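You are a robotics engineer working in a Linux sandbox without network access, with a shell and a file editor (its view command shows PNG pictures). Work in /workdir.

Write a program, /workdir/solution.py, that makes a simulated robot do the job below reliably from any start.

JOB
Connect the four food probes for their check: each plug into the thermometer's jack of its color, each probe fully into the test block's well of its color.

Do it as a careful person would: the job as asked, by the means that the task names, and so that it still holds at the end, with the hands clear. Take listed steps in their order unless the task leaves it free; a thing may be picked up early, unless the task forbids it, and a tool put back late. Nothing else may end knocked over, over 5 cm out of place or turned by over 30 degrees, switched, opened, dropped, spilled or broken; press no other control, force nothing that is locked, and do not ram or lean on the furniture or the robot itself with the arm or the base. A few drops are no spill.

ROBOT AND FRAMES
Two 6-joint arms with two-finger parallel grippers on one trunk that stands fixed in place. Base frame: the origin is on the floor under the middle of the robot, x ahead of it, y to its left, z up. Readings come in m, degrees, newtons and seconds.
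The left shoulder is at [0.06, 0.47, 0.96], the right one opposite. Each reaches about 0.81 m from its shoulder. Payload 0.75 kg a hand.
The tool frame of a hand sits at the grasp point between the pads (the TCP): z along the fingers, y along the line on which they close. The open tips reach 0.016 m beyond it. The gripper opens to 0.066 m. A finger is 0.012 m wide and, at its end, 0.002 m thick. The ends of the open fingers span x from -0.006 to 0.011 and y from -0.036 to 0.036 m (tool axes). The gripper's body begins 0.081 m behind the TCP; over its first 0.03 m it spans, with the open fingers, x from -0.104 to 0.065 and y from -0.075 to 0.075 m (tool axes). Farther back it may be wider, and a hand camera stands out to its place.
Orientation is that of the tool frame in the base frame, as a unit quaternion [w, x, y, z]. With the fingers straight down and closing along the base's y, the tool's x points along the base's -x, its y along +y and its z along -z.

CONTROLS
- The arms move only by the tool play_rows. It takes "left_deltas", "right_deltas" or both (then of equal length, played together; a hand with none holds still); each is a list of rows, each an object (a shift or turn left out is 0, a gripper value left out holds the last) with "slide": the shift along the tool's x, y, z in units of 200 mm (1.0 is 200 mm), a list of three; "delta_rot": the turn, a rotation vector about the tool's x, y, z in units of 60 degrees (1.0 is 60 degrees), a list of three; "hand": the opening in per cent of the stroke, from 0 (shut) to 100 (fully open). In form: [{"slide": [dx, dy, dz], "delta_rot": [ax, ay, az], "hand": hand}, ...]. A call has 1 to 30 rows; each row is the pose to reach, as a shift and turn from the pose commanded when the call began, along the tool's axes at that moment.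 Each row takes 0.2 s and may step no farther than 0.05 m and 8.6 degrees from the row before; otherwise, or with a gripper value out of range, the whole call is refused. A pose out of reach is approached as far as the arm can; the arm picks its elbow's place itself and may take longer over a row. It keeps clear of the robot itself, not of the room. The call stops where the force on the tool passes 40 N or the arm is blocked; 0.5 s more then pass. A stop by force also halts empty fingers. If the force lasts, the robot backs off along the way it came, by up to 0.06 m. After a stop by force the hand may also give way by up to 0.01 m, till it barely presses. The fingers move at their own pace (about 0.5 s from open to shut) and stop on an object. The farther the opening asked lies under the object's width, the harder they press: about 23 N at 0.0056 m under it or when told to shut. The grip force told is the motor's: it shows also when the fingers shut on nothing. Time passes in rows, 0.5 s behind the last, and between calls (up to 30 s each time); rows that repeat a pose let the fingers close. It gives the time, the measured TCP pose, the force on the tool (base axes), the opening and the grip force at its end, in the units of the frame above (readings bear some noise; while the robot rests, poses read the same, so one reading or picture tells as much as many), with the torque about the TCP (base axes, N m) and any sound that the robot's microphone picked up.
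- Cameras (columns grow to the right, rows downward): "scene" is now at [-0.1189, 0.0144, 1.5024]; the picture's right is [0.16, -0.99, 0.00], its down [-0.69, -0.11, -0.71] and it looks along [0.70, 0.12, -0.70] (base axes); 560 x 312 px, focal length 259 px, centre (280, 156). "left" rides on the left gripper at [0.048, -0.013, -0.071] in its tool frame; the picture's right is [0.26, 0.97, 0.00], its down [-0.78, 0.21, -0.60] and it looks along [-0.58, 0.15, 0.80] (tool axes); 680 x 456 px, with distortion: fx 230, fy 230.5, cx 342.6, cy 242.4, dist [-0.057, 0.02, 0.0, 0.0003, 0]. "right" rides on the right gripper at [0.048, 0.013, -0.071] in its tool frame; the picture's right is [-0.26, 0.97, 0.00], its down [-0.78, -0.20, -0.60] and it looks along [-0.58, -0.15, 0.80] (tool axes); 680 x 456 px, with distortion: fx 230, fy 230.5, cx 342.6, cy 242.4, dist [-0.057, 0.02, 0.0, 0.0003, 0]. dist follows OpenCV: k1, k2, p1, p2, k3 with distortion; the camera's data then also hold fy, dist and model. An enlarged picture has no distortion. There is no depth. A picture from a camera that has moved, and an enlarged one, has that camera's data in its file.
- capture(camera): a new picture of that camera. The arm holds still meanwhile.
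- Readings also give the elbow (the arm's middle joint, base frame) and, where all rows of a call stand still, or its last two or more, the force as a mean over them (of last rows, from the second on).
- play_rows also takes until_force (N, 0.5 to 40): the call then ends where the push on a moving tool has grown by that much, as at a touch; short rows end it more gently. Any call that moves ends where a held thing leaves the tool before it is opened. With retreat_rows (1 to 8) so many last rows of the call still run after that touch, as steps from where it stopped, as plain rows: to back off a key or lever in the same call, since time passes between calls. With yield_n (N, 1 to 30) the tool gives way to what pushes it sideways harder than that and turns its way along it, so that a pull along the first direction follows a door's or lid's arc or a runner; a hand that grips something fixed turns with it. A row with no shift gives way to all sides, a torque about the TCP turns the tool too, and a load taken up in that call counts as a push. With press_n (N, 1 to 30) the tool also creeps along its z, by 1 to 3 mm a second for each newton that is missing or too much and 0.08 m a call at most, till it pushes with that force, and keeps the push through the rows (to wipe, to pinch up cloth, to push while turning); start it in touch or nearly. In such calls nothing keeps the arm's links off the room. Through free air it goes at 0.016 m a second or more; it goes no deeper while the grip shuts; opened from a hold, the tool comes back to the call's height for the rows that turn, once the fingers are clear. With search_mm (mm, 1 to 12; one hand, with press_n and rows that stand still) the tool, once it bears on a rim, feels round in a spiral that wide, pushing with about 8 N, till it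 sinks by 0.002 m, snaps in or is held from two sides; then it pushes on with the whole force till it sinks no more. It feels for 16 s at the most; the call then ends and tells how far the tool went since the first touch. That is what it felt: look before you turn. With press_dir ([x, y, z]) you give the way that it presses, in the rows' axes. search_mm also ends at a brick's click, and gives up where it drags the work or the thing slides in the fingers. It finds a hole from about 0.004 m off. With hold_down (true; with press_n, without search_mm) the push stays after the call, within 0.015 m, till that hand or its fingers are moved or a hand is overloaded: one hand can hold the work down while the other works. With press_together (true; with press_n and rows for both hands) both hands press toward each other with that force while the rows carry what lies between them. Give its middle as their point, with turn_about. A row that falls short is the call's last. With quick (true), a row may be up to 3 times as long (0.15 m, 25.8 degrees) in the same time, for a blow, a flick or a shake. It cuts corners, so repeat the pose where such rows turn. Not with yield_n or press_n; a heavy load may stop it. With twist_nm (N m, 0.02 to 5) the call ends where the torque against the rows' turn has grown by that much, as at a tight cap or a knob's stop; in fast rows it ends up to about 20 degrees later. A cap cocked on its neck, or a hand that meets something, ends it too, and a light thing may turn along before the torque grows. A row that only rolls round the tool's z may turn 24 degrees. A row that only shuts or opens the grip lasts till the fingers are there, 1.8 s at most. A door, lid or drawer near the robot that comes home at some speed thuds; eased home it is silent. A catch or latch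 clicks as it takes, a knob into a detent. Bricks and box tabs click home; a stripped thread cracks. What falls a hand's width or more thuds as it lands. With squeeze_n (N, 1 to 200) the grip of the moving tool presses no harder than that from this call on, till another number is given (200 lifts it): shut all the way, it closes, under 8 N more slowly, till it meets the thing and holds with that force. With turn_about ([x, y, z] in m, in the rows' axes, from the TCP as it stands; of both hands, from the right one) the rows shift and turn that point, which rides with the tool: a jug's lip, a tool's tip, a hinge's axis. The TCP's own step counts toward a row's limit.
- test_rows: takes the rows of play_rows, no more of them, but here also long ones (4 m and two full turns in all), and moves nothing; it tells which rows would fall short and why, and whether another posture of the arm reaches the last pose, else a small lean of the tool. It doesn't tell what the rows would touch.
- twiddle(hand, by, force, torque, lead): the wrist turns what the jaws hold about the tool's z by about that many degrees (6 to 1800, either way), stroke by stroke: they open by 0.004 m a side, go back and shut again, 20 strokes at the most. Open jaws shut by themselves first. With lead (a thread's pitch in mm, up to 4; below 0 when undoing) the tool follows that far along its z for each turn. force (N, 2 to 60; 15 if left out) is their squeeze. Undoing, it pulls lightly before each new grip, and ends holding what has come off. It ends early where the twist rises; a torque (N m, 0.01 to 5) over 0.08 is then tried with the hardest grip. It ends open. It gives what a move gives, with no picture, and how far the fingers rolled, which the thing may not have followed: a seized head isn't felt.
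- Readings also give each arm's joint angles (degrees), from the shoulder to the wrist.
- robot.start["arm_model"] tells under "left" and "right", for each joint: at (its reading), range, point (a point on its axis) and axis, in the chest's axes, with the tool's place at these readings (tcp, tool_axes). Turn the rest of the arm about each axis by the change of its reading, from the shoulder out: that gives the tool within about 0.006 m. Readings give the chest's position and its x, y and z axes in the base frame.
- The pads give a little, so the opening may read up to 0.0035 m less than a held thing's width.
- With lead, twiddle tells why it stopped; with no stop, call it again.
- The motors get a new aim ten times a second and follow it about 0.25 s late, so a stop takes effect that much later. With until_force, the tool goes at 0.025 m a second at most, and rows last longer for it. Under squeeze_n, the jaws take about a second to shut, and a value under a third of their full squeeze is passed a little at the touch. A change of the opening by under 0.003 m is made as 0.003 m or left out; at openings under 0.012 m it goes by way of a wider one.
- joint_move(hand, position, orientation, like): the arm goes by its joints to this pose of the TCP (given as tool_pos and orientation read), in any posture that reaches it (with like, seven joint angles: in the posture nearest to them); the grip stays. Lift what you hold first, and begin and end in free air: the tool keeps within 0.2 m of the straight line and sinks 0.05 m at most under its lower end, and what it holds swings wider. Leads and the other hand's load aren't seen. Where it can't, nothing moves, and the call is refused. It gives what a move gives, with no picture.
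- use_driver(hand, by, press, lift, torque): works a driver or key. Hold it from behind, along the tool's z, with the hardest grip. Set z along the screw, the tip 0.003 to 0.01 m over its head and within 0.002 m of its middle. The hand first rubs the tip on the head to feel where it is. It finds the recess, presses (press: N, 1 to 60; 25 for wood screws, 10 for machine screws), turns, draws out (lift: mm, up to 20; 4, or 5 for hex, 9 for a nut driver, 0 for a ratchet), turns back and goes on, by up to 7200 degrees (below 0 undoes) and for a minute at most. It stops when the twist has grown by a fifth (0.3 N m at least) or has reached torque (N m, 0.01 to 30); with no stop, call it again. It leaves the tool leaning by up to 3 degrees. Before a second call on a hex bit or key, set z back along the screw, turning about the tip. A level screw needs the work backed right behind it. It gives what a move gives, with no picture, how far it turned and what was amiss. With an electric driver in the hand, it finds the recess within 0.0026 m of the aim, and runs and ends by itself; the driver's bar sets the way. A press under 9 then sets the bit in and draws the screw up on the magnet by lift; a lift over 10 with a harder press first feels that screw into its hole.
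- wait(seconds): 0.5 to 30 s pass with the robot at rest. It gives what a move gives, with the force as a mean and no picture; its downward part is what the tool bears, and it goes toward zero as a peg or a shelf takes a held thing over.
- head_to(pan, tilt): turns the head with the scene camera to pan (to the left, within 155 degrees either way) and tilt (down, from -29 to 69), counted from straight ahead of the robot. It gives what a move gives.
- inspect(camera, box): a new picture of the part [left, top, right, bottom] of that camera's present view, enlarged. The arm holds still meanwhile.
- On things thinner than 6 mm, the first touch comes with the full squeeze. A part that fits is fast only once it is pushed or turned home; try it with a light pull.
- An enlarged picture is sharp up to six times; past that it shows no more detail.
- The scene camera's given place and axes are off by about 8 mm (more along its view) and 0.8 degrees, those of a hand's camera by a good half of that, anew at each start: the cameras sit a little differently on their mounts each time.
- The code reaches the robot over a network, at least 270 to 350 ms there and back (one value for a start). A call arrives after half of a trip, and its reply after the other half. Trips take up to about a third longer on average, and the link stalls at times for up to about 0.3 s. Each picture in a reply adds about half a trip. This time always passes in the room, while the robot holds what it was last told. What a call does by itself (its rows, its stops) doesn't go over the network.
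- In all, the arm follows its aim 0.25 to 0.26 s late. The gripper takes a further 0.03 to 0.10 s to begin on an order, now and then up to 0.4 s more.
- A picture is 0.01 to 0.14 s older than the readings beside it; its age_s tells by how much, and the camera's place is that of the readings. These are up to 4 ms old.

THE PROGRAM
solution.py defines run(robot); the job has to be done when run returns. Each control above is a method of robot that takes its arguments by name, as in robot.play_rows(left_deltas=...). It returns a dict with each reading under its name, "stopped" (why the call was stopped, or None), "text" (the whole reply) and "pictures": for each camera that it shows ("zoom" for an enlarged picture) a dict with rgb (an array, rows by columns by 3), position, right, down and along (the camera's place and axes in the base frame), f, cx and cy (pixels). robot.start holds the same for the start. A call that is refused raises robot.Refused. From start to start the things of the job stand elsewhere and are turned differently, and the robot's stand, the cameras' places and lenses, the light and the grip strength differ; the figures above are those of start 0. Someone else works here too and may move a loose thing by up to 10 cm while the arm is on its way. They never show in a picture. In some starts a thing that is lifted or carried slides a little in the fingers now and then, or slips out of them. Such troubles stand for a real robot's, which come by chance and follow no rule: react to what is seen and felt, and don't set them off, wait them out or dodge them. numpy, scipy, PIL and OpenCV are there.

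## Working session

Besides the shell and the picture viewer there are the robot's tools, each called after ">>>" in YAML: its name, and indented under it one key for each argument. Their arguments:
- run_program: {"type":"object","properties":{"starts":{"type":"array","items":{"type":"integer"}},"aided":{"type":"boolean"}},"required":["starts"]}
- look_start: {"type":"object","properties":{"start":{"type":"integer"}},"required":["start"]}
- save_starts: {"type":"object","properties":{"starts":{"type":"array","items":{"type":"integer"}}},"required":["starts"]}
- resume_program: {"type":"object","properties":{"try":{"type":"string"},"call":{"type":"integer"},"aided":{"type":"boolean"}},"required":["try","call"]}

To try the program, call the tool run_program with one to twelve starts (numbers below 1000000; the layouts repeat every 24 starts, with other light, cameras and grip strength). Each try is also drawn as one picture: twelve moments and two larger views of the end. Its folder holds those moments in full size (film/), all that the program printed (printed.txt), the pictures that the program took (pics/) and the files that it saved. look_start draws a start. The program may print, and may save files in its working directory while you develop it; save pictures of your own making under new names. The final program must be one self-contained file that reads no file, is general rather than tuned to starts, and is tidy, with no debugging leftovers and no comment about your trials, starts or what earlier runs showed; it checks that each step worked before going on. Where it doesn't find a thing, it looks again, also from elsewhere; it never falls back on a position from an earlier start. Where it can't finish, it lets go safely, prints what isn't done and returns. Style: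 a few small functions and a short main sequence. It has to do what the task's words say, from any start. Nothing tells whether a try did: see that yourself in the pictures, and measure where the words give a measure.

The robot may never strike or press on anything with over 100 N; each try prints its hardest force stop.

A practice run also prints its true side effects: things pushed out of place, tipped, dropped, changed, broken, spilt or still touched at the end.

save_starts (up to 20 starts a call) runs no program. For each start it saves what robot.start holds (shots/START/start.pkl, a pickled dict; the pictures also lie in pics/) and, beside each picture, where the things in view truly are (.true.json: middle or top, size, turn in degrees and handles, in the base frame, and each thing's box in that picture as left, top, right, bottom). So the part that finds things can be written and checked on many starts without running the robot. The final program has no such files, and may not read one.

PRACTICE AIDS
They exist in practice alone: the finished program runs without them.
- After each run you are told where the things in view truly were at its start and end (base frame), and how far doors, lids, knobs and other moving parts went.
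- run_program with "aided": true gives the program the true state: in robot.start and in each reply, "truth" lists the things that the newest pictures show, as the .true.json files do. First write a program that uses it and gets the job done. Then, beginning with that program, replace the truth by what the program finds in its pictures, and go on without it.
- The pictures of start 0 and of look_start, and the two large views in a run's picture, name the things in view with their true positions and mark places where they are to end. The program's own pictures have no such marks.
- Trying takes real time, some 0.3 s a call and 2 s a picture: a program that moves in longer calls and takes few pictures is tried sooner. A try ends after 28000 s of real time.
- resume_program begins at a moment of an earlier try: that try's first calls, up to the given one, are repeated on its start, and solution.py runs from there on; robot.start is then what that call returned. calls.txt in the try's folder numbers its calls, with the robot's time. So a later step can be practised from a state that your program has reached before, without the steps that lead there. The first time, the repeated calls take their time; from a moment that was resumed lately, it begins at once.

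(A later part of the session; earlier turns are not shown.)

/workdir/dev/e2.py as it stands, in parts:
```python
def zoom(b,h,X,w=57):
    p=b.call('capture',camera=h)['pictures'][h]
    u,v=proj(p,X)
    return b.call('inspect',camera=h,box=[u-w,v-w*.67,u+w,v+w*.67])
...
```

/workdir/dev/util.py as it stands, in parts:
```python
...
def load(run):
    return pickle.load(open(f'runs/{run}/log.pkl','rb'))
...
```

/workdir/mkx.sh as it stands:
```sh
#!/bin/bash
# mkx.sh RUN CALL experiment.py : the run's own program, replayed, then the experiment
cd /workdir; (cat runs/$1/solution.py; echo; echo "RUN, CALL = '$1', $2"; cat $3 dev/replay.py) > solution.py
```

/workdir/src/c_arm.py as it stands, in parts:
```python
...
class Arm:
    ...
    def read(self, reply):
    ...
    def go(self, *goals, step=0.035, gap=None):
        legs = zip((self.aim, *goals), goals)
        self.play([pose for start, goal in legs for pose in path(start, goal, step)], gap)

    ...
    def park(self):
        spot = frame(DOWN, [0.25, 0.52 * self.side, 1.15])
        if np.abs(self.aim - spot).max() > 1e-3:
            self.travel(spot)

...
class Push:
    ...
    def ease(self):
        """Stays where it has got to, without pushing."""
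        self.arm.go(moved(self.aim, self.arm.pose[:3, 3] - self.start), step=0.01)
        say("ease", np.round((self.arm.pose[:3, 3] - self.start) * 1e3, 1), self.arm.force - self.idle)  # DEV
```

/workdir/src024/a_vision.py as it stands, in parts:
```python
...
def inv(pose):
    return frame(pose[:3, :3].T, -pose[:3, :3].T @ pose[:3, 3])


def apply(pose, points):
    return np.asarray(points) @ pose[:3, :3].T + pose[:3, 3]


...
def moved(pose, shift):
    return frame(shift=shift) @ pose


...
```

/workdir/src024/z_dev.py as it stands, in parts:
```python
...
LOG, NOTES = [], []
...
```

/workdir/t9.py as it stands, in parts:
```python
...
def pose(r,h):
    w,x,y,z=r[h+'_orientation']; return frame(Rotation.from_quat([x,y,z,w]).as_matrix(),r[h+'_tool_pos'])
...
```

View /workdir/pics/a.png

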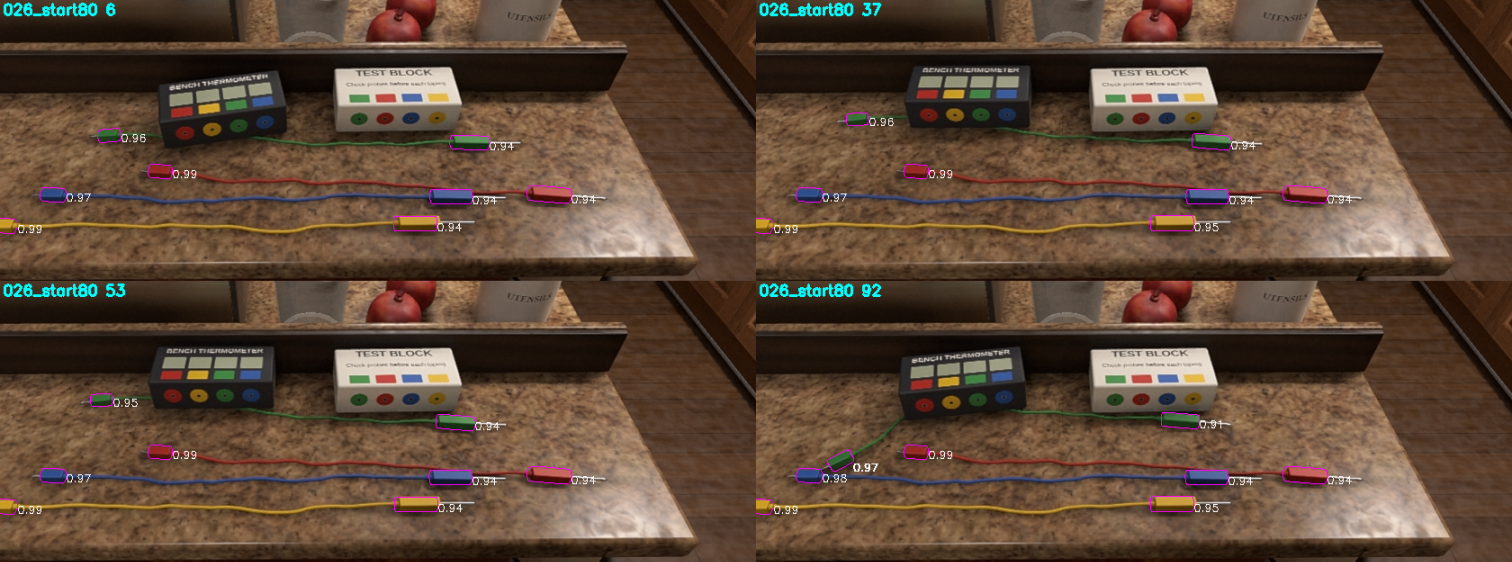

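View /workdir/pics/b.png

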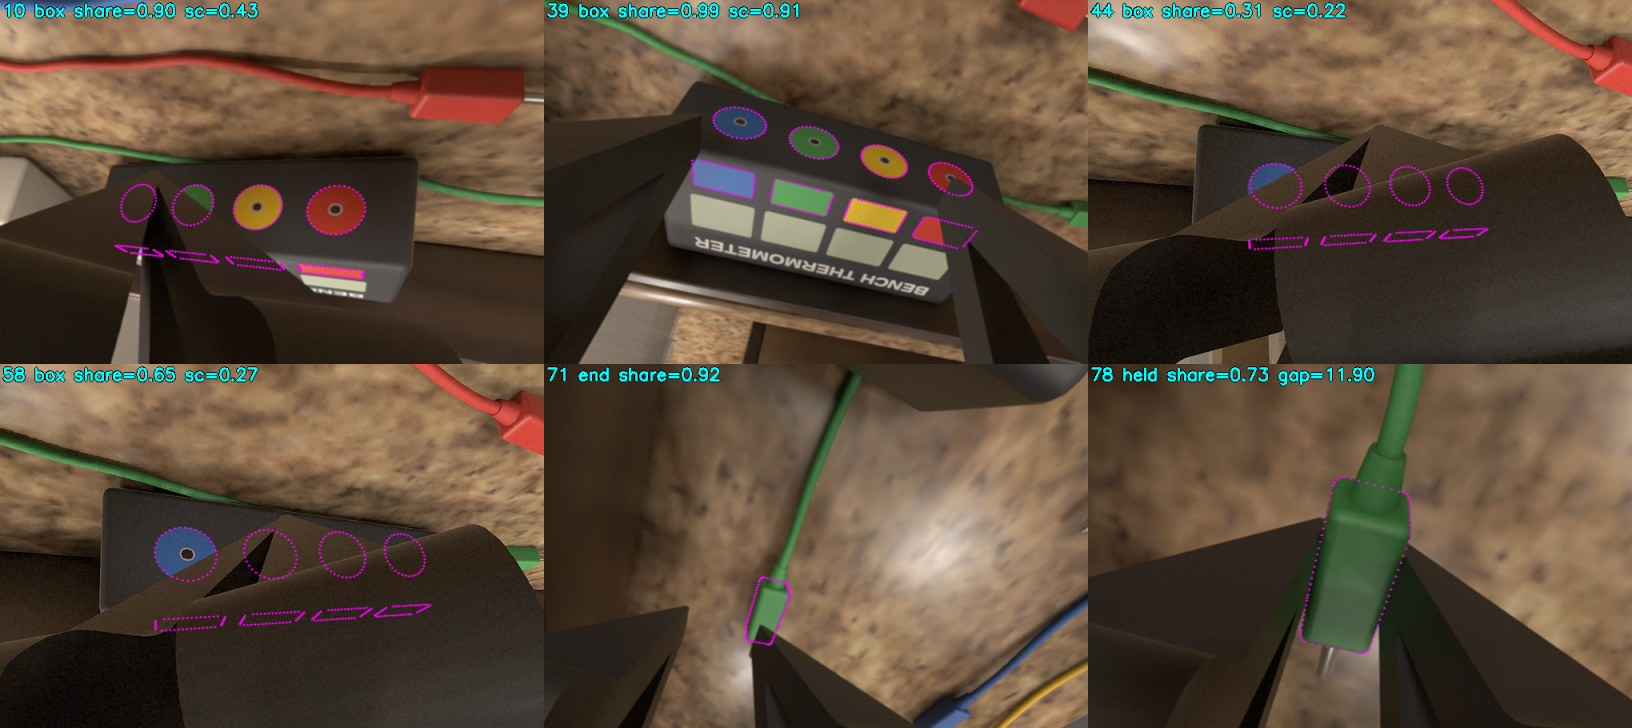

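```bash
cd /workdir; cat dev/x3.py; cat dev/lib.py; cat runs/026_start80/printed.txt; python3 - <<'E'
import json,glob
for s in (7,8):
    for f in glob.glob(f'/workdir/shots/{s}/pics/*scene.true.json'):
        d=json.load(open(f))
        for t in (d if isinstance(d,list) else d.get('things',d)): print(s,t)
E
```

```text
def experiment(v):
    arm,end,bench=v['arm'],v['end'],v['Bench']
    arm.hold=inv(arm.pose)@end.pose
    start=moved(arm.aim,0.006*Z); arm.go(start); f0=arm.force
    for d in WAY:
        arm.go(moved(start,d),step=0.01); print(np.round(np.array(d)*1e3),np.round((arm.pose[:3,3]-start[:3,3])*1e3),np.round(arm.force-f0,1))
        arm.look(apply(end.box.pose,Box.CORNERS*[1.3,1.8,1]),15)
    arm.hold=None; let_go(arm,end); arm.park(); view=take_overview(arm.robot,0); b=find_boxes(view)
    if b: print(mm(b['plug'].pose),mm(end.box.pose))
WAY=[[-0.025*i,0.025*i,0] for i in range(1,5)]
import glob, json, sys, pickle
src=''.join(open(f).read() for f in sorted(glob.glob('/workdir/src/[a-y]_*.py')))
NOTES=[]
def note(tag,view=None,outline=None,pose=None,**k): NOTES.append(dict(tag=tag,view=view,outline=outline,pose=pose,**k))
def say(*a): pass
exec(src)
exec(open('/workdir/dev/util.py').read())
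def pic(run,n,cam='zoom'):
    j=json.load(open(f'/workdir/runs/{run}/pics/{n:03d}_{cam}.json'))
    j['rgb']=cv2.imread(f'/workdir/runs/{run}/pics/{n:03d}_{cam}.png')[:,:,::-1]
    return j
def picfile(run,L,n):
    fs=sorted(f for f in glob.glob(f'/workdir/runs/{run}/pics/*.png') if not f.split('/')[-1].startswith('000')); fs.sort(key=lambda f:int(f.split('/')[-1].split('_')[0]))
    k=sum(len(r['pictures']) for _,_,r in L[:n-1])
    return fs[k]
def logpic(run,L,n,cam='zoom'):
    j=dict(L[n-1][2]['pictures'][cam]); j['rgb']=cv2.imread(picfile(run,L,n))[:,:,::-1]
    return j
def overview(run):
    L,N,S=load(run)
    ns=[i+1 for i,(n,k,r) in enumerate(L) if n=='inspect' and k['camera']=='scene'][:2]
    t=[logpic(run,L,n) for n in ns]
    T={}
    for r in [S]+[L[n-1][2] for n in [ns[0]-1]+ns]:
        T.update({x['name']:x for x in r.get('truth',[])})
    return View({**t[0],'rgb':np.hstack([x['rgb'] for x in t])}),T
def bgr(v): return np.ascontiguousarray(v.rgb.clip(0,255).astype(np.uint8)[:,:,::-1])
def notepic(run,L,n,gain=1.0):
    """picture of a note with its outline"""
    k=max(i+1 for i in range(n['call']) if L[i][2]['pictures'])
    im=cv2.imread(picfile(run,L,k)); im=(255*(im/255)**gain).astype(np.uint8)
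    if n['pts'] is not None:
        for u in n['pts'][::2]:
            if abs(u).max()<3000: cv2.circle(im,(int(u[0]*16),int(u[1]*16)),12,(255,0,255),-1,cv2.LINE_AA,4)
    txt=f"{n['call']} {n['tag']} "+' '.join(f'{k}={v:.2f}' if isinstance(v,(float,np.floating)) else f'{k}={v}' for k,v in n.items() if k not in ('call','tag','pts','pose','clear','shape') and not isinstance(v,np.ndarray))
    cv2.putText(im,txt,(3,20),0,0.7,(0,0,0),4); cv2.putText(im,txt,(3,20),0,0.7,(255,255,0),2)
    return im
def plot(series,w=400,h=300,title=''):
    im=np.full((h,w,3),255,np.uint8); A=np.vstack([np.c_[x,y] for x,y in series]); lo,hi=A.min(0),A.max(0); sp=np.maximum(hi-lo,1e-9)
    f=lambda p:(int(30+(p[0]-lo[0])/sp[0]*(w-40)),int(h-20-(p[1]-lo[1])/sp[1]*(h-40)))
    cv2.line(im,f((lo[0],0)),f((hi[0],0)),(200,200,200)); cv2.line(im,f((0,lo[1])),f((0,hi[1])),(200,200,200))
    for (x,y),c in zip(series,itertools.cycle([(255,0,0),(0,150,0),(0,0,255),(0,150,200),(150,0,150),(0,0,0)])):
        for p in zip(x,y): cv2.circle(im,f(p),2,c,-1)
    cv2.putText(im,f'{title} x {lo[0]:.3g}..{hi[0]:.3g} y {lo[1]:.3g}..{hi[1]:.3g}',(3,12),0,0.4,(0,0,0),1)
    return im

def true_end(T,kind,col):
    e=End(kind,col); c=np.array(T[e.name]['centre']); ends=np.array(T[col+' lead']['corners'])
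    p=ends[np.argmin(np.linalg.norm(ends-c,axis=1))]; d=c-p
    return frame([0,0,np.arctan2(d[1],d[0])],p)@frame(shift=[e.length/2+.008,0,0])
def true_box(T,kind):
    t=T['bench thermometer' if kind=='plug' else 'test block']; return frame([0,0,np.radians(t['yaw']+90)],t['centre'])@frame(shift=[-0.039,0,0.002])
green plug: the box is not where it was
green plug: stopped in row 12 (right hand): the arm was blocked (hand on something outside); the commanded pose is now the measured one
yellow plug: it did not snap home
green plug: the box is not where it was
green plug: the box is not where it was
green plug: the box is not where it was
green plug: the box is not where it was
green probe: it is not where it was
green probe: it is not in sight
red probe: it is not where it was
red probe: it is not where it was
green probe: it is not where it was
green probe: it is not in sight
red probe: it is not where it was
red probe: it is not where it was
green probe: it is not where it was
green probe: it is not where it was
red probe: it is not where it was
red probe: it is not where it was
Not connected: green plug, green probe, red probe
7 {'name': 'yellow lead', 'centre': [0.299, -0.092, 0.913], 'corners': [[0.301, -0.319, 0.917], [0.298, 0.135, 0.916], [0.298, 0.135, 0.916], [0.301, -0.319, 0.917]], 'top_z': 0.917, 'box': [232, 218, 354, 232]}
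7 {'name': 'yellow plug', 'centre': [0.298, 0.158, 0.916], 'size': [0.013, 0.013, 0.05], 'yaw': -70.0, 'tilt': 90, 'foot_top_z': [0.91, 0.923], 'box': [217, 229, 232, 234]}
7 {'name': 'yellow probe', 'centre': [0.301, -0.368, 0.917], 'size': [0.014, 0.014, 0.103], 'yaw': -149.0, 'tilt': 90, 'foot_top_z': [0.91, 0.924], 'box': [353, 214, 380, 220]}
7 {'name': 'blue lead', 'centre': [0.323, 0.014, 0.913], 'corners': [[0.342, -0.212, 0.917], [0.303, 0.241, 0.916], [0.303, 0.241, 0.916], [0.342, -0.212, 0.917]], 'top_z': 0.917, 'box': [202, 211, 323, 233]}
7 {'name': 'blue plug', 'centre': [0.302, 0.264, 0.916], 'size': [0.013, 0.013, 0.05], 'yaw': -77.0, 'tilt': 90, 'foot_top_z': [0.91, 0.923], 'box': [187, 230, 202, 237]}
7 {'name': 'blue probe', 'centre': [0.347, -0.261, 0.917], 'size': [0.014, 0.014, 0.103], 'yaw': -149.0, 'tilt': 90, 'foot_top_z': [0.91, 0.924], 'box': [323, 207, 347, 214]}
7 {'name': 'red lead', 'centre': [0.392, -0.039, 0.913], 'corners': [[0.39, -0.266, 0.917], [0.392, 0.188, 0.916], [0.392, 0.188, 0.916], [0.39, -0.266, 0.917]], 'top_z': 0.917, 'box': [220, 200, 332, 212]}
7 {'name': 'red plug', 'centre': [0.392, 0.211, 0.916], 'size': [0.013, 0.013, 0.05], 'yaw': -115.0, 'tilt': 90, 'foot_top_z': [0.91, 0.923], 'box': [208, 209, 220, 214]}
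7 {'name': 'red probe', 'centre': [0.39, -0.315, 0.917], 'size': [0.014, 0.014, 0.103], 'yaw': -41.0, 'tilt': 90, 'foot_top_z': [0.91, 0.924], 'box': [332, 197, 356, 203]}
7 {'name': 'green lead', 'centre': [0.46, 0.041, 0.913], 'corners': [[0.481, 0.267, 0.916], [0.481, 0.267, 0.916], [0.443, -0.185, 0.917], [0.443, -0.185, 0.917]], 'top_z': 0.917, 'box': [205, 192, 310, 197]}
7 {'name': 'green plug', 'centre': [0.482, 0.29, 0.916], 'size': [0.013, 0.013, 0.05], 'yaw': -110.0, 'tilt': 90, 'foot_top_z': [0.91, 0.923], 'box': [195, 194, 205, 198]}
7 {'name': 'green probe', 'centre': [0.439, -0.234, 0.917], 'size': [0.014, 0.014, 0.103], 'yaw': 34.0, 'tilt': 90, 'foot_top_z': [0.91, 0.924], 'box': [310, 190, 334, 195]}
7 {'name': 'test block', 'centre': [0.514, -0.225, 0.938], 'size': [0.17, 0.078, 0.056], 'yaw': -92.0, 'tilt': 0, 'foot_top_z': [0.91, 0.966], 'box': [296, 167, 337, 188]}
7 {'name': 'bench thermometer', 'centre': [0.513, 0.083, 0.939], 'size': [0.17, 0.078, 0.056], 'yaw': -91.0, 'tilt': 1, 'foot_top_z': [0.91, 0.967], 'box': [228, 173, 267, 194]}
7 {'name': 'pomegranate', 'centre': [0.65, -0.195, 0.954], 'size': [0.084, 0.086, 0.089], 'yaw': -90.0, 'tilt': 0, 'foot_top_z': [0.91, 0.999], 'box': [295, 151, 303, 160]}
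7 {'name': 'measuring jug', 'centre': [0.675, -0.06, 0.982], 'size': [0.173, 0.12, 0.145], 'yaw': 20.0, 'tilt': 0, 'foot_top_z': [0.91, 1.055], 'handles': [[0.751, -0.033, 0.99]], 'box': [265, 134, 290, 162]}
8 {'name': 'yellow lead', 'centre': [0.271, 0.116, 0.913], 'corners': [[0.272, -0.111, 0.917], [0.271, 0.343, 0.916], [0.271, 0.343, 0.916], [0.272, -0.111, 0.917]], 'top_z': 0.917, 'box': [192, 173, 325, 184]}
8 {'name': 'yellow plug', 'centre': [0.271, 0.366, 0.916], 'size': [0.013, 0.013, 0.05], 'yaw': -71.0, 'tilt': 90, 'foot_top_z': [0.91, 0.923], 'box': [178, 170, 192, 176]}
8 {'name': 'yellow probe', 'centre': [0.272, -0.161, 0.917], 'size': [0.014, 0.014, 0.103], 'yaw': -150.0, 'tilt': 90, 'foot_top_z': [0.91, 0.924], 'box': [325, 180, 356, 187]}
8 {'name': 'blue lead', 'centre': [0.314, 0.068, 0.913], 'corners': [[0.311, -0.159, 0.917], [0.316, 0.295, 0.916], [0.316, 0.295, 0.916], [0.311, -0.159, 0.917]], 'top_z': 0.917, 'box': [210, 163, 338, 175]}
8 {'name': 'blue plug', 'centre': [0.317, 0.318, 0.916], 'size': [0.013, 0.013, 0.05], 'yaw': -82.0, 'tilt': 90, 'foot_top_z': [0.91, 0.923], 'box': [197, 161, 210, 166]}
8 {'name': 'blue probe', 'centre': [0.31, -0.208, 0.917], 'size': [0.014, 0.014, 0.103], 'yaw': -176.0, 'tilt': 90, 'foot_top_z': [0.91, 0.924], 'box': [338, 172, 368, 178]}
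8 {'name': 'red lead', 'centre': [0.335, -0.06, 0.913], 'corners': [[0.352, 0.167, 0.916], [0.352, 0.167, 0.916], [0.316, -0.286, 0.917], [0.316, -0.286, 0.917]], 'top_z': 0.917, 'box': [248, 158, 376, 176]}
8 {'name': 'red plug', 'centre': [0.354, 0.19, 0.916], 'size': [0.013, 0.013, 0.05], 'yaw': 94.0, 'tilt': 90, 'foot_top_z': [0.91, 0.923], 'box': [235, 155, 248, 161]}
8 {'name': 'red probe', 'centre': [0.312, -0.335, 0.917], 'size': [0.014, 0.014, 0.103], 'yaw': 38.0, 'tilt': 90, 'foot_top_z': [0.91, 0.924], 'box': [376, 174, 408, 181]}
8 {'name': 'green lead', 'centre': [0.412, 0.024, 0.913], 'corners': [[0.418, 0.25, 0.92], [0.418, 0.25, 0.92], [0.404, -0.203, 0.917], [0.404, -0.203, 0.917]], 'top_z': 0.921, 'box': [229, 143, 348, 155]}
8 {'name': 'green plug', 'centre': [0.418, 0.272, 0.918], 'size': [0.013, 0.013, 0.05], 'yaw': -92.0, 'tilt': 84, 'foot_top_z': [0.909, 0.926], 'box': [217, 141, 229, 146]}
8 {'name': 'green probe', 'centre': [0.403, -0.252, 0.917], 'size': [0.014, 0.014, 0.103], 'yaw': -148.0, 'tilt': 90, 'foot_top_z': [0.91, 0.924], 'box': [348, 153, 376, 159]}
8 {'name': 'test block', 'centre': [0.467, -0.132, 0.938], 'size': [0.17, 0.078, 0.056], 'yaw': -89.0, 'tilt': 0, 'foot_top_z': [0.91, 0.966], 'box': [306, 125, 355, 150]}
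8 {'name': 'bench thermometer', 'centre': [0.448, 0.111, 0.939], 'size': [0.17, 0.078, 0.056], 'yaw': -79.0, 'tilt': 2, 'foot_top_z': [0.91, 0.968], 'box': [242, 124, 289, 150]}
8 {'name': 'pomegranate', 'centre': [0.6, -0.145, 0.954], 'size': [0.084, 0.086, 0.089], 'yaw': -90.0, 'tilt': 0, 'foot_top_z': [0.91, 0.999], 'box': [320, 107, 341, 116]}
8 {'name': 'measuring jug', 'centre': [0.625, -0.01, 0.982], 'size': [0.173, 0.12, 0.145], 'yaw': 20.0, 'tilt': 0, 'foot_top_z': [0.91, 1.055], 'handles': [[0.701, 0.017, 0.99]], 'box': [286, 79, 316, 114]}
```

```bash
cd /workdir; cat > dev/x4.py <<'E'
def experiment(v):
    bench=v['Bench']; arm,helper=bench.arms; end=[e for e in bench.ends if e.name=='green plug'][0]
    if not HELP:
        import gc
        push=[o for o in gc.get_objects() if isinstance(o,Push)][-1]
        push.ease(); helper.go(moved(helper.aim, -0.02 * X), moved(helper.aim, 0.08 * Z - 0.05 * X), step=0.02); helper.park()
    start=arm.aim; f0=arm.force; p0=arm.pose[:3,3]; print('hand at',np.round(apply(inv(end.box.pose),p0)*1e3))
    for d in WAY:
        try: arm.go(moved(start,d),step=0.01)
        except Trouble as t: print(t); break
        print(np.round(np.array(d)*1e3),np.round((arm.pose[:3,3]-p0)*1e3),np.round(arm.force-f0,1),arm.gap)
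        arm.robot.inspect(camera='scene',box=[160,130,320,220])
HELP=False
WAY=[[-0.025*i,0.0,0.03*i] for i in range(1,8)]
E
./mkx.sh 026_start80 78 dev/x4.py
```

```text
(no output)
```

>>> resume_program:
  try: "026_start80"
  call: 78

```text
start 80: the program ran to its end; ended at 170 s after 17 calls; force stops 0; side effects: probe green plug is still touched; picture: runs/027_start80/film.png
truly, at the start (base frame, m): yellow lead middle [0.271, 0.116, 0.913]; yellow plug middle [0.271, 0.366, 0.916], turned -71.0 degrees; yellow probe middle [0.272, -0.161, 0.917], turned -150.0 degrees; blue lead middle [0.314, 0.068, 0.913]; blue plug middle [0.317, 0.318, 0.916], turned -82.0 degrees; blue probe middle [0.31, -0.208, 0.917], turned -176.0 degrees; red lead middle [0.335, -0.06, 0.913]; red plug middle [0.354, 0.19, 0.916], turned 94.0 degrees; red probe middle [0.311, -0.335, 0.917], turned 38.0 degrees; green lead middle [0.412, 0.024, 0.913]; green plug middle [0.418, 0.272, 0.918], turned -92.0 degrees; green probe middle [0.403, -0.252, 0.917], turned -148.0 degrees; bench thermometer middle [0.448, 0.111, 0.939], turned -79.0 degrees; test block middle [0.467, -0.132, 0.938], turned -89.0 degrees; pomegranate middle [0.6, -0.145, 0.954], turned -90.0 degrees; measuring jug middle [0.625, -0.01, 0.982], turned 20.0 degrees
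truly, at the end (base frame, m): yellow lead middle [0.271, 0.116, 0.913]; yellow plug middle [0.271, 0.366, 0.916], turned -71.0 degrees; yellow probe middle [0.272, -0.161, 0.917], turned -150.0 degrees; blue lead middle [0.314, 0.068, 0.913]; blue plug middle [0.317, 0.318, 0.916], turned -82.0 degrees; blue probe middle [0.31, -0.208, 0.917], turned -176.0 degrees; red lead middle [0.333, -0.06, 0.913]; red plug middle [0.33, 0.19, 0.916], turned 21.0 degrees; red probe middle [0.311, -0.336, 0.917], turned -16.0 degrees; green lead middle [0.344, 0.158, 0.978]; green plug middle [0.278, 0.269, 1.15], turned 106.0 degrees; green probe middle [0.405, -0.059, 0.917], turned 13.0 degrees; bench thermometer middle [0.417, 0.129, 0.94], turned -57.0 degrees; steel roll-top box middle [0.706, 0.285, 1.002], turned 90.0 degrees
truly, parts that move: steel roll-top box lid turns from 0 (shut) to 78 (open) degrees: -0 at the start, -0 to -0 on the way, -0 at the end
green plug: the box is not where it was
hand at [  6. 144.  19.]
[-25.   0.  30.] [-21.  -6.  15.] [ 9.7 -8.1 -4.9] 0.0119
[-50.   0.  60.] [-45.  -4.  47.] [ 9.8 -7.6 -5.3] 0.0119
[-75.   0.  90.] [-69.  -2.  79.] [ 8.5 -4.6 -2.8] 0.0119
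[-100.    0.  120.] [-95.  -0. 105.] [ 6.5 -5.5 -5.3] 0.0119
[-125.    0.  150.] [-118.   -1.  137.] [ 6.5 -4.  -6.1] 0.0119
[-150.    0.  180.] [-143.   -2.  168.] [ 6.3 -3.6 -5.6] 0.0119
[-175.    0.  210.] [-167.   -2.  199.] [ 6.3 -3.9 -5.1] 0.0119
```

```bash
cd /workdir; cat > zs.py <<'E'
import sys,glob,cv2,numpy as np
fs=sorted(glob.glob(f'/workdir/runs/{sys.argv[1]}*/pics/*zoom.png'),key=lambda f:int(f.split('/')[-1].split('_')[0]))
n=int(sys.argv[2]); cols=int(sys.argv[3]); sc=float(sys.argv[4])
ims=[cv2.resize(cv2.imread(f),None,fx=sc,fy=sc,interpolation=cv2.INTER_AREA) for f in fs[-n:]]
h=max(i.shape[0] for i in ims); w=max(i.shape[1] for i in ims)
ims=[cv2.copyMakeBorder(i,0,h-i.shape[0],0,w-i.shape[1],0) for i in ims]
while len(ims)%cols: ims.append(ims[0]*0)
cv2.imwrite('/workdir/pics/a.png',np.vstack([np.hstack(ims[i:i+cols]) for i in range(0,len(ims),cols)]))
E
python3 zs.py 027 7 4 0.7
```

```text
(no output)
```

View /workdir/pics/a.png

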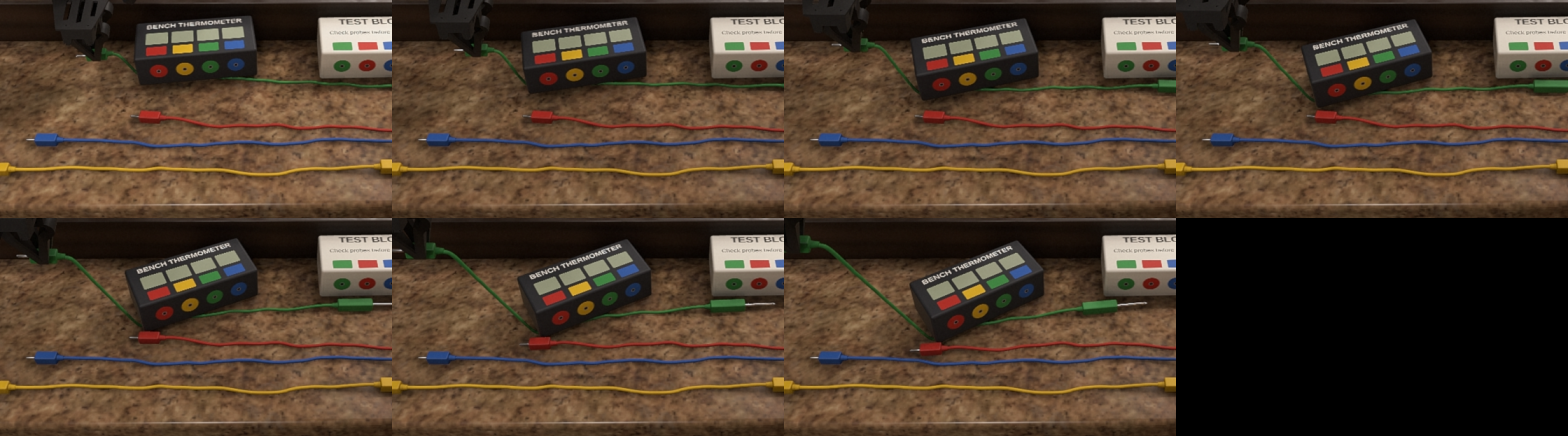

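```bash
cd /workdir; sed -i 's/^HELP=False/HELP=True/' dev/x4.py; sed -i 's/arm.gap)$/arm.gap,np.round(LOG[-1][2]["right_tool_pos"],4),LOG[-1][2]["right_ft_force"])/' dev/x4.py; ./mkx.sh 026_start80 78 dev/x4.py
```

```text
(no output)
```

>>> resume_program:
  try: "026_start80"
  call: 78

```text
start 80: the program ran to its end; ended at 162 s after 14 calls; force stops 0; side effects: probe meter is still touched; probe green plug is still touched; picture: runs/028_start80/film.png
truly, at the start (base frame, m): yellow lead middle [0.271, 0.116, 0.913]; yellow plug middle [0.271, 0.366, 0.916], turned -71.0 degrees; yellow probe middle [0.272, -0.161, 0.917], turned -150.0 degrees; blue lead middle [0.314, 0.068, 0.913]; blue plug middle [0.317, 0.318, 0.916], turned -82.0 degrees; blue probe middle [0.31, -0.208, 0.917], turned -176.0 degrees; red lead middle [0.335, -0.06, 0.913]; red plug middle [0.354, 0.19, 0.916], turned 94.0 degrees; red probe middle [0.311, -0.335, 0.917], turned 38.0 degrees; green lead middle [0.412, 0.024, 0.913]; green plug middle [0.418, 0.272, 0.918], turned -92.0 degrees; green probe middle [0.403, -0.252, 0.917], turned -148.0 degrees; bench thermometer middle [0.448, 0.111, 0.939], turned -79.0 degrees; test block middle [0.467, -0.132, 0.938], turned -89.0 degrees; pomegranate middle [0.6, -0.145, 0.954], turned -90.0 degrees; measuring jug middle [0.625, -0.01, 0.982], turned 20.0 degrees
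truly, at the end (base frame, m): yellow lead middle [0.271, 0.116, 0.913]; yellow plug middle [0.271, 0.366, 0.916], turned -71.0 degrees; yellow probe middle [0.272, -0.161, 0.917], turned -150.0 degrees; blue lead middle [0.314, 0.068, 0.913]; blue plug middle [0.317, 0.318, 0.916], turned -82.0 degrees; blue probe middle [0.31, -0.208, 0.917], turned -176.0 degrees; red lead middle [0.335, -0.06, 0.913]; red plug middle [0.354, 0.19, 0.916], turned 94.0 degrees; green lead middle [0.388, 0.192, 0.987]; green plug middle [0.28, 0.272, 1.15], turned 108.0 degrees; green probe middle [0.422, -0.004, 0.917], turned 164.0 degrees; bench thermometer middle [0.473, 0.13, 0.94], turned -90.0 degrees; measuring jug middle [0.625, -0.01, 0.982], turned 20.0 degrees; test block middle [0.467, -0.132, 0.938], turned -89.0 degrees; pomegranate middle [0.6, -0.145, 0.954], turned -90.0 degrees; steel roll-top box middle [0.706, 0.285, 1.002], turned 90.0 degrees
truly, parts that move: steel roll-top box lid turns from 0 (shut) to 78 (open) degrees: -0 at the start, -0 to -0 on the way, -0 at the end
green plug: the box is not where it was
hand at [  6. 144.  19.]
[-25.   0.  30.] [-19.  -4.  15.] [14.  -7.8 -4.9] 0.0119 [0.4199 0.0921 0.9647] [-15.2, -2.1, 1.0]
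[-50.   0.  60.] [-42.  -0.  48.] [11.7 -6.3 -3.7] 0.0119 [0.4204 0.0918 0.9646] [-14.4, 0.5, 1.4]
[-75.   0.  90.] [-67.   1.  78.] [10.8 -5.  -2.8] 0.0119 [0.4204 0.0918 0.9642] [-14.1, 1.3, -0.3]
[-100.    0.  120.] [-91.   2. 106.] [ 9.2 -3.2 -4.4] 0.0119 [0.4201 0.0921 0.9639] [-13.6, 0.0, -0.2]
[-125.    0.  150.] [-115.    1.  138.] [ 9.4 -3.  -6.1] 0.0119 [0.4201 0.0922 0.9638] [-14.9, 1.8, 0.3]
[-150.    0.  180.] [-139.    2.  168.] [ 8.2 -3.4 -4.6] 0.0119 [0.42   0.0923 0.9637] [-13.4, 3.3, 0.0]
[-175.    0.  210.] [-164.    1.  198.] [ 7.4 -2.5 -4.7] 0.0119 [0.4199 0.0924 0.9634] [-12.4, 2.8, -0.1]
```

```bash
cd /workdir; python3 zs.py 028 7 4 0.7
```

```text
(no output)
```

View /workdir/pics/a.png

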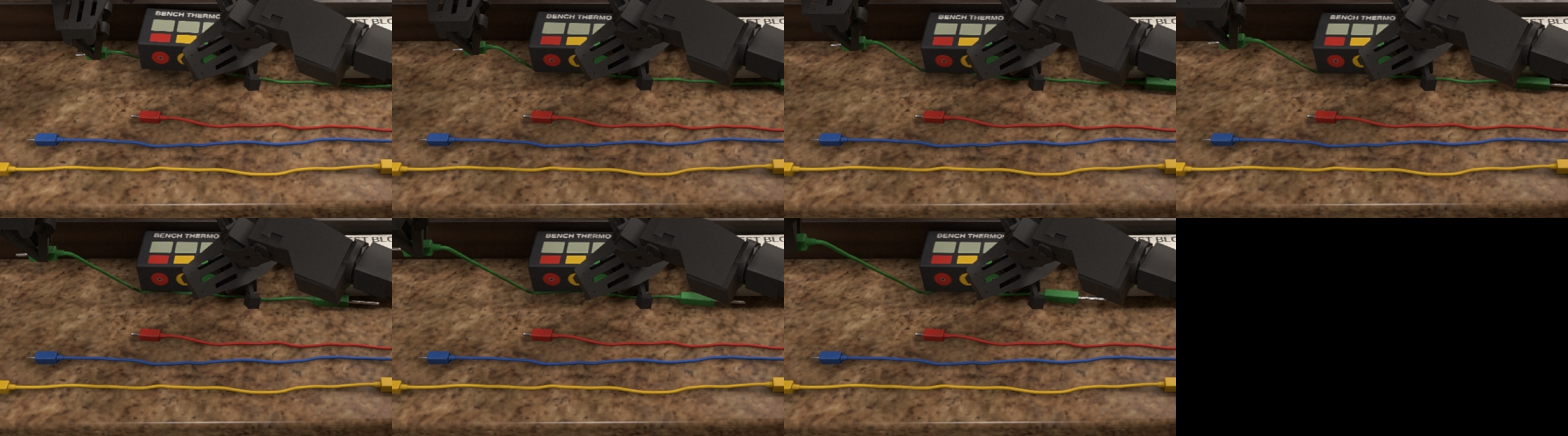

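```bash
cd /workdir; sed -i 's/^WAY=.*/WAY=[[-0.03*i,0.02*min(i,3),-0.015] for i in range(1,8)]/' dev/x4.py; ./mkx.sh 026_start80 78 dev/x4.py
```

```text
(no output)
```

>>> resume_program:
  try: "026_start80"
  call: 78

```text
start 80: the program ran to its end; ended at 154 s after 5 calls; force stops 0; side effects: probe green plug is still touched; picture: runs/029_start80/film.png
truly, at the start (base frame, m): yellow lead middle [0.271, 0.116, 0.913]; yellow plug middle [0.271, 0.366, 0.916], turned -71.0 degrees; yellow probe middle [0.272, -0.161, 0.917], turned -150.0 degrees; blue lead middle [0.314, 0.068, 0.913]; blue plug middle [0.317, 0.318, 0.916], turned -82.0 degrees; blue probe middle [0.31, -0.208, 0.917], turned -176.0 degrees; red lead middle [0.335, -0.06, 0.913]; red plug middle [0.354, 0.19, 0.916], turned 94.0 degrees; red probe middle [0.311, -0.335, 0.917], turned 38.0 degrees; green lead middle [0.412, 0.024, 0.913]; green plug middle [0.418, 0.272, 0.918], turned -92.0 degrees; green probe middle [0.403, -0.252, 0.917], turned -148.0 degrees; bench thermometer middle [0.448, 0.111, 0.939], turned -79.0 degrees; test block middle [0.467, -0.132, 0.938], turned -89.0 degrees; pomegranate middle [0.6, -0.145, 0.954], turned -90.0 degrees; measuring jug middle [0.625, -0.01, 0.982], turned 20.0 degrees
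truly, at the end (base frame, m): yellow lead middle [0.271, 0.116, 0.913]; yellow plug middle [0.271, 0.366, 0.916], turned -71.0 degrees; yellow probe middle [0.272, -0.161, 0.917], turned -150.0 degrees; blue lead middle [0.314, 0.068, 0.913]; blue plug middle [0.317, 0.318, 0.916], turned -82.0 degrees; blue probe middle [0.31, -0.208, 0.917], turned -176.0 degrees; red lead middle [0.335, -0.06, 0.913]; red plug middle [0.354, 0.19, 0.916], turned 94.0 degrees; green lead middle [0.419, 0.09, 0.915]; green plug middle [0.363, 0.317, 0.934], turned -56.0 degrees; green probe middle [0.407, -0.183, 0.917], turned 33.0 degrees; bench thermometer middle [0.46, 0.149, 0.939], turned -81.0 degrees; measuring jug middle [0.625, -0.01, 0.982], turned 20.0 degrees; test block middle [0.467, -0.132, 0.938], turned -89.0 degrees; pomegranate middle [0.6, -0.145, 0.954], turned -90.0 degrees; steel roll-top box middle [0.706, 0.285, 1.002], turned 90.0 degrees
truly, parts that move: steel roll-top box lid turns from 0 (shut) to 78 (open) degrees: -0 at the start, -0 to -0 on the way, -0 at the end
green plug: the box is not where it was
hand at [  6. 144.  19.]
[-30.  20. -15.] [-27.  10. -23.] [ 12.9 -10.1  -0.3] 0.0119 [0.4201 0.0918 0.9646] [-16.7, -2.1, 0.6]
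[-60.  40. -15.] [-57.  26. -20.] [ 15.1 -12.6  -1.3] 0.0119 [0.4171 0.0939 0.9642] [-17.1, 0.6, 0.0]
stopped in row 4 (right hand): the arm was blocked (hand on something outside); the commanded pose is now the measured one
```

```bash
cd /workdir; python3 zs.py 029 7 4 0.7
```

```text
(no output)
```

View /workdir/pics/a.png

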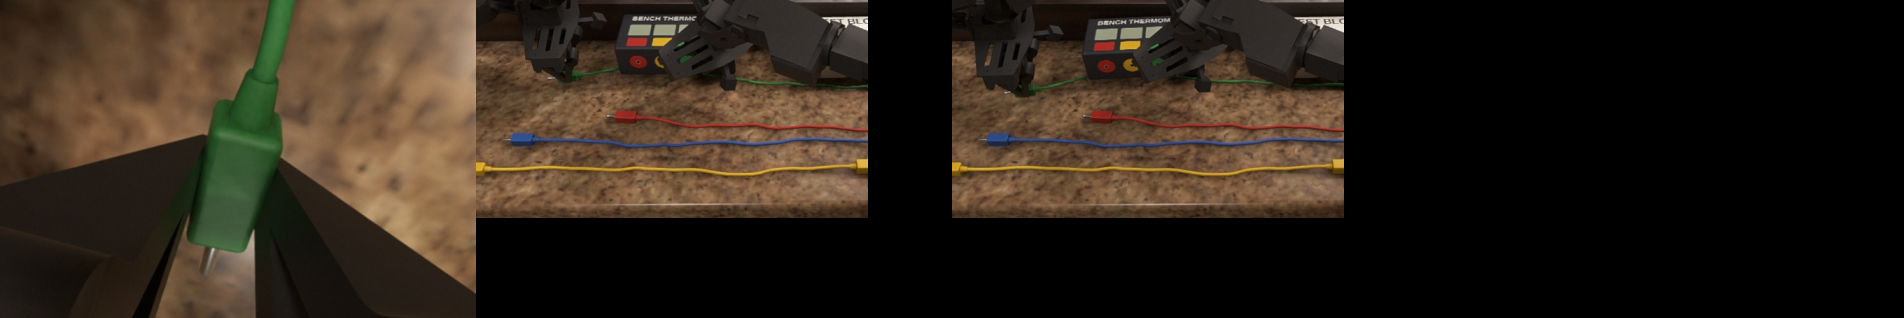

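```bash
cd /workdir; sed -i 's/^WAY=.*/WAY=[[-0.03,0,0.04],[-0.06,-0.02,0.07],[-0.10,-0.05,0.05],[-0.13,-0.06,0.02],[-0.16,-0.07,0.0],[-0.19,-0.08,0.0]]/; s/box=\[160,130,320,220\]/box=[175,140,270,193]/' dev/x4.py; ./mkx.sh 026_start80 78 dev/x4.py
```

```text
(no output)
```

>>> resume_program:
  try: "026_start80"
  call: 78

```text
start 80: the program ran to its end; ended at 157 s after 9 calls; force stops 0; side effects: probe meter is still touched; probe green plug is still touched; picture: runs/030_start80/film.png
truly, at the start (base frame, m): yellow lead middle [0.271, 0.116, 0.913]; yellow plug middle [0.271, 0.366, 0.916], turned -71.0 degrees; yellow probe middle [0.272, -0.161, 0.917], turned -150.0 degrees; blue lead middle [0.314, 0.068, 0.913]; blue plug middle [0.317, 0.318, 0.916], turned -82.0 degrees; blue probe middle [0.31, -0.208, 0.917], turned -176.0 degrees; red lead middle [0.335, -0.06, 0.913]; red plug middle [0.354, 0.19, 0.916], turned 94.0 degrees; red probe middle [0.311, -0.335, 0.917], turned 38.0 degrees; green lead middle [0.412, 0.024, 0.913]; green plug middle [0.418, 0.272, 0.918], turned -92.0 degrees; green probe middle [0.403, -0.252, 0.917], turned -148.0 degrees; bench thermometer middle [0.448, 0.111, 0.939], turned -79.0 degrees; test block middle [0.467, -0.132, 0.938], turned -89.0 degrees; pomegranate middle [0.6, -0.145, 0.954], turned -90.0 degrees; measuring jug middle [0.625, -0.01, 0.982], turned 20.0 degrees
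truly, at the end (base frame, m): yellow lead middle [0.271, 0.116, 0.913]; yellow plug middle [0.271, 0.366, 0.916], turned -71.0 degrees; yellow probe middle [0.272, -0.161, 0.917], turned -150.0 degrees; blue lead middle [0.314, 0.068, 0.913]; blue plug middle [0.317, 0.318, 0.916], turned -82.0 degrees; blue probe middle [0.31, -0.208, 0.917], turned -176.0 degrees; red lead middle [0.335, -0.06, 0.913]; red plug middle [0.354, 0.19, 0.916], turned 94.0 degrees; green lead middle [0.412, 0.072, 0.918]; green plug middle [0.323, 0.223, 0.956], turned 88.0 degrees; bench thermometer middle [0.462, 0.124, 0.94], turned -82.0 degrees; measuring jug middle [0.625, -0.01, 0.982], turned 20.0 degrees; test block middle [0.467, -0.132, 0.938], turned -89.0 degrees; pomegranate middle [0.6, -0.145, 0.954], turned -90.0 degrees; steel roll-top box middle [0.706, 0.285, 1.002], turned 90.0 degrees; pomegranate middle [0.685, -0.185, 0.955], turned -20.0 degrees
truly, parts that move: steel roll-top box lid turns from 0 (shut) to 78 (open) degrees: -0 at the start, -0 to -0 on the way, -0 at the end
green plug: the box is not where it was
hand at [  6. 144.  19.]
[-30.   0.  40.] [-24.  -2.  27.] [11.6 -5.8 -3. ] 0.0119 [0.4204 0.0918 0.9647] [-14.5, -1.1, -0.1]
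[-60. -20.  70.] [-52. -15.  54.] [ 8.7 -2.9 -6.5] 0.0119 [0.4203 0.0918 0.9642] [-14.3, 0.5, 1.8]
[-100.  -50.   50.] [-81. -37.  37.] [17.6 -4.2 -4.8] 0.0119 [0.4197 0.0918 0.9639] [-19.8, -3.7, 3.4]
[-130.  -60.   20.] [-108.  -45.   13.] [16.8 -3.5 -2.2] 0.0119 [0.4169 0.0929 0.9632] [-19.0, -1.3, 2.1]
stopped in row 4 (right hand): the arm was blocked (hand on something outside); the commanded pose is now the measured one
```

```bash
cd /workdir; python3 zs.py 030 6 3 1
```

```text
(no output)
```

View /workdir/pics/a.png

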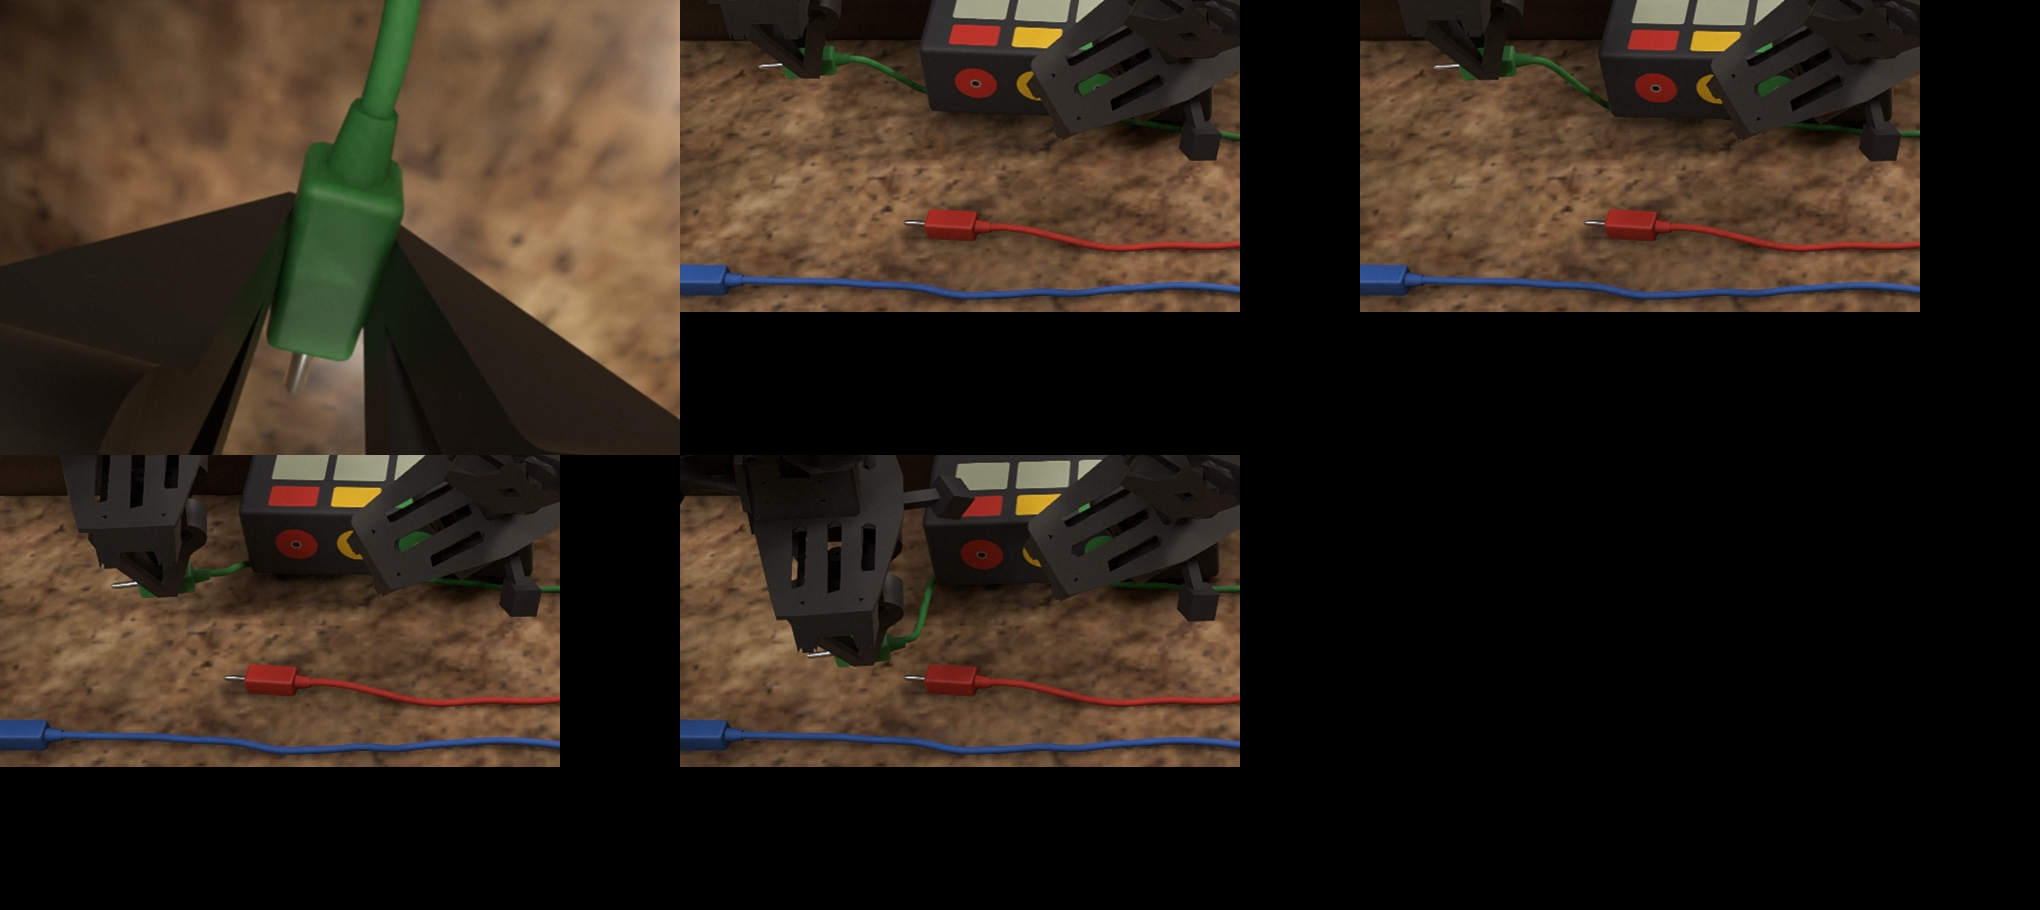

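```bash
cd /workdir; cat > dev/x5.py <<'E'
def experiment(v):
    bench=v['Bench']; arm,helper=bench.arms; end=[e for e in bench.ends if e.name=='green plug'][0]
    start=arm.aim; f0=arm.force; p0=arm.pose[:3,3]; h0=helper.aim; q0=helper.pose[:3,3]
    for d,h in WAY:
        try:
            if h is not None: helper.go(moved(h0,h),step=0.005)
            if d is not None: arm.go(moved(start,d),step=0.01)
        except Trouble as t: print(t); break
        r=LOG[-1][2]; arm.read(r); helper.read(r)
        print(d,h,np.round((arm.pose[:3,3]-p0)*1e3),np.round(arm.force-f0,1),np.round((helper.pose[:3,3]-q0)*1e3,1),helper.force)
        arm.robot.inspect(camera='scene',box=[175,140,300,210])
WAY=[([-0.035,-0.01,-0.012],None),(None,[0,0,0.012]),(None,[0,0,0.024]),([-0.06,-0.02,-0.012],None),([-0.09,-0.03,-0.012],None),([-0.12,-0.03,-0.012],None)]
E
./mkx.sh 026_start80 78 dev/x5.py
```

```text
(no output)
```

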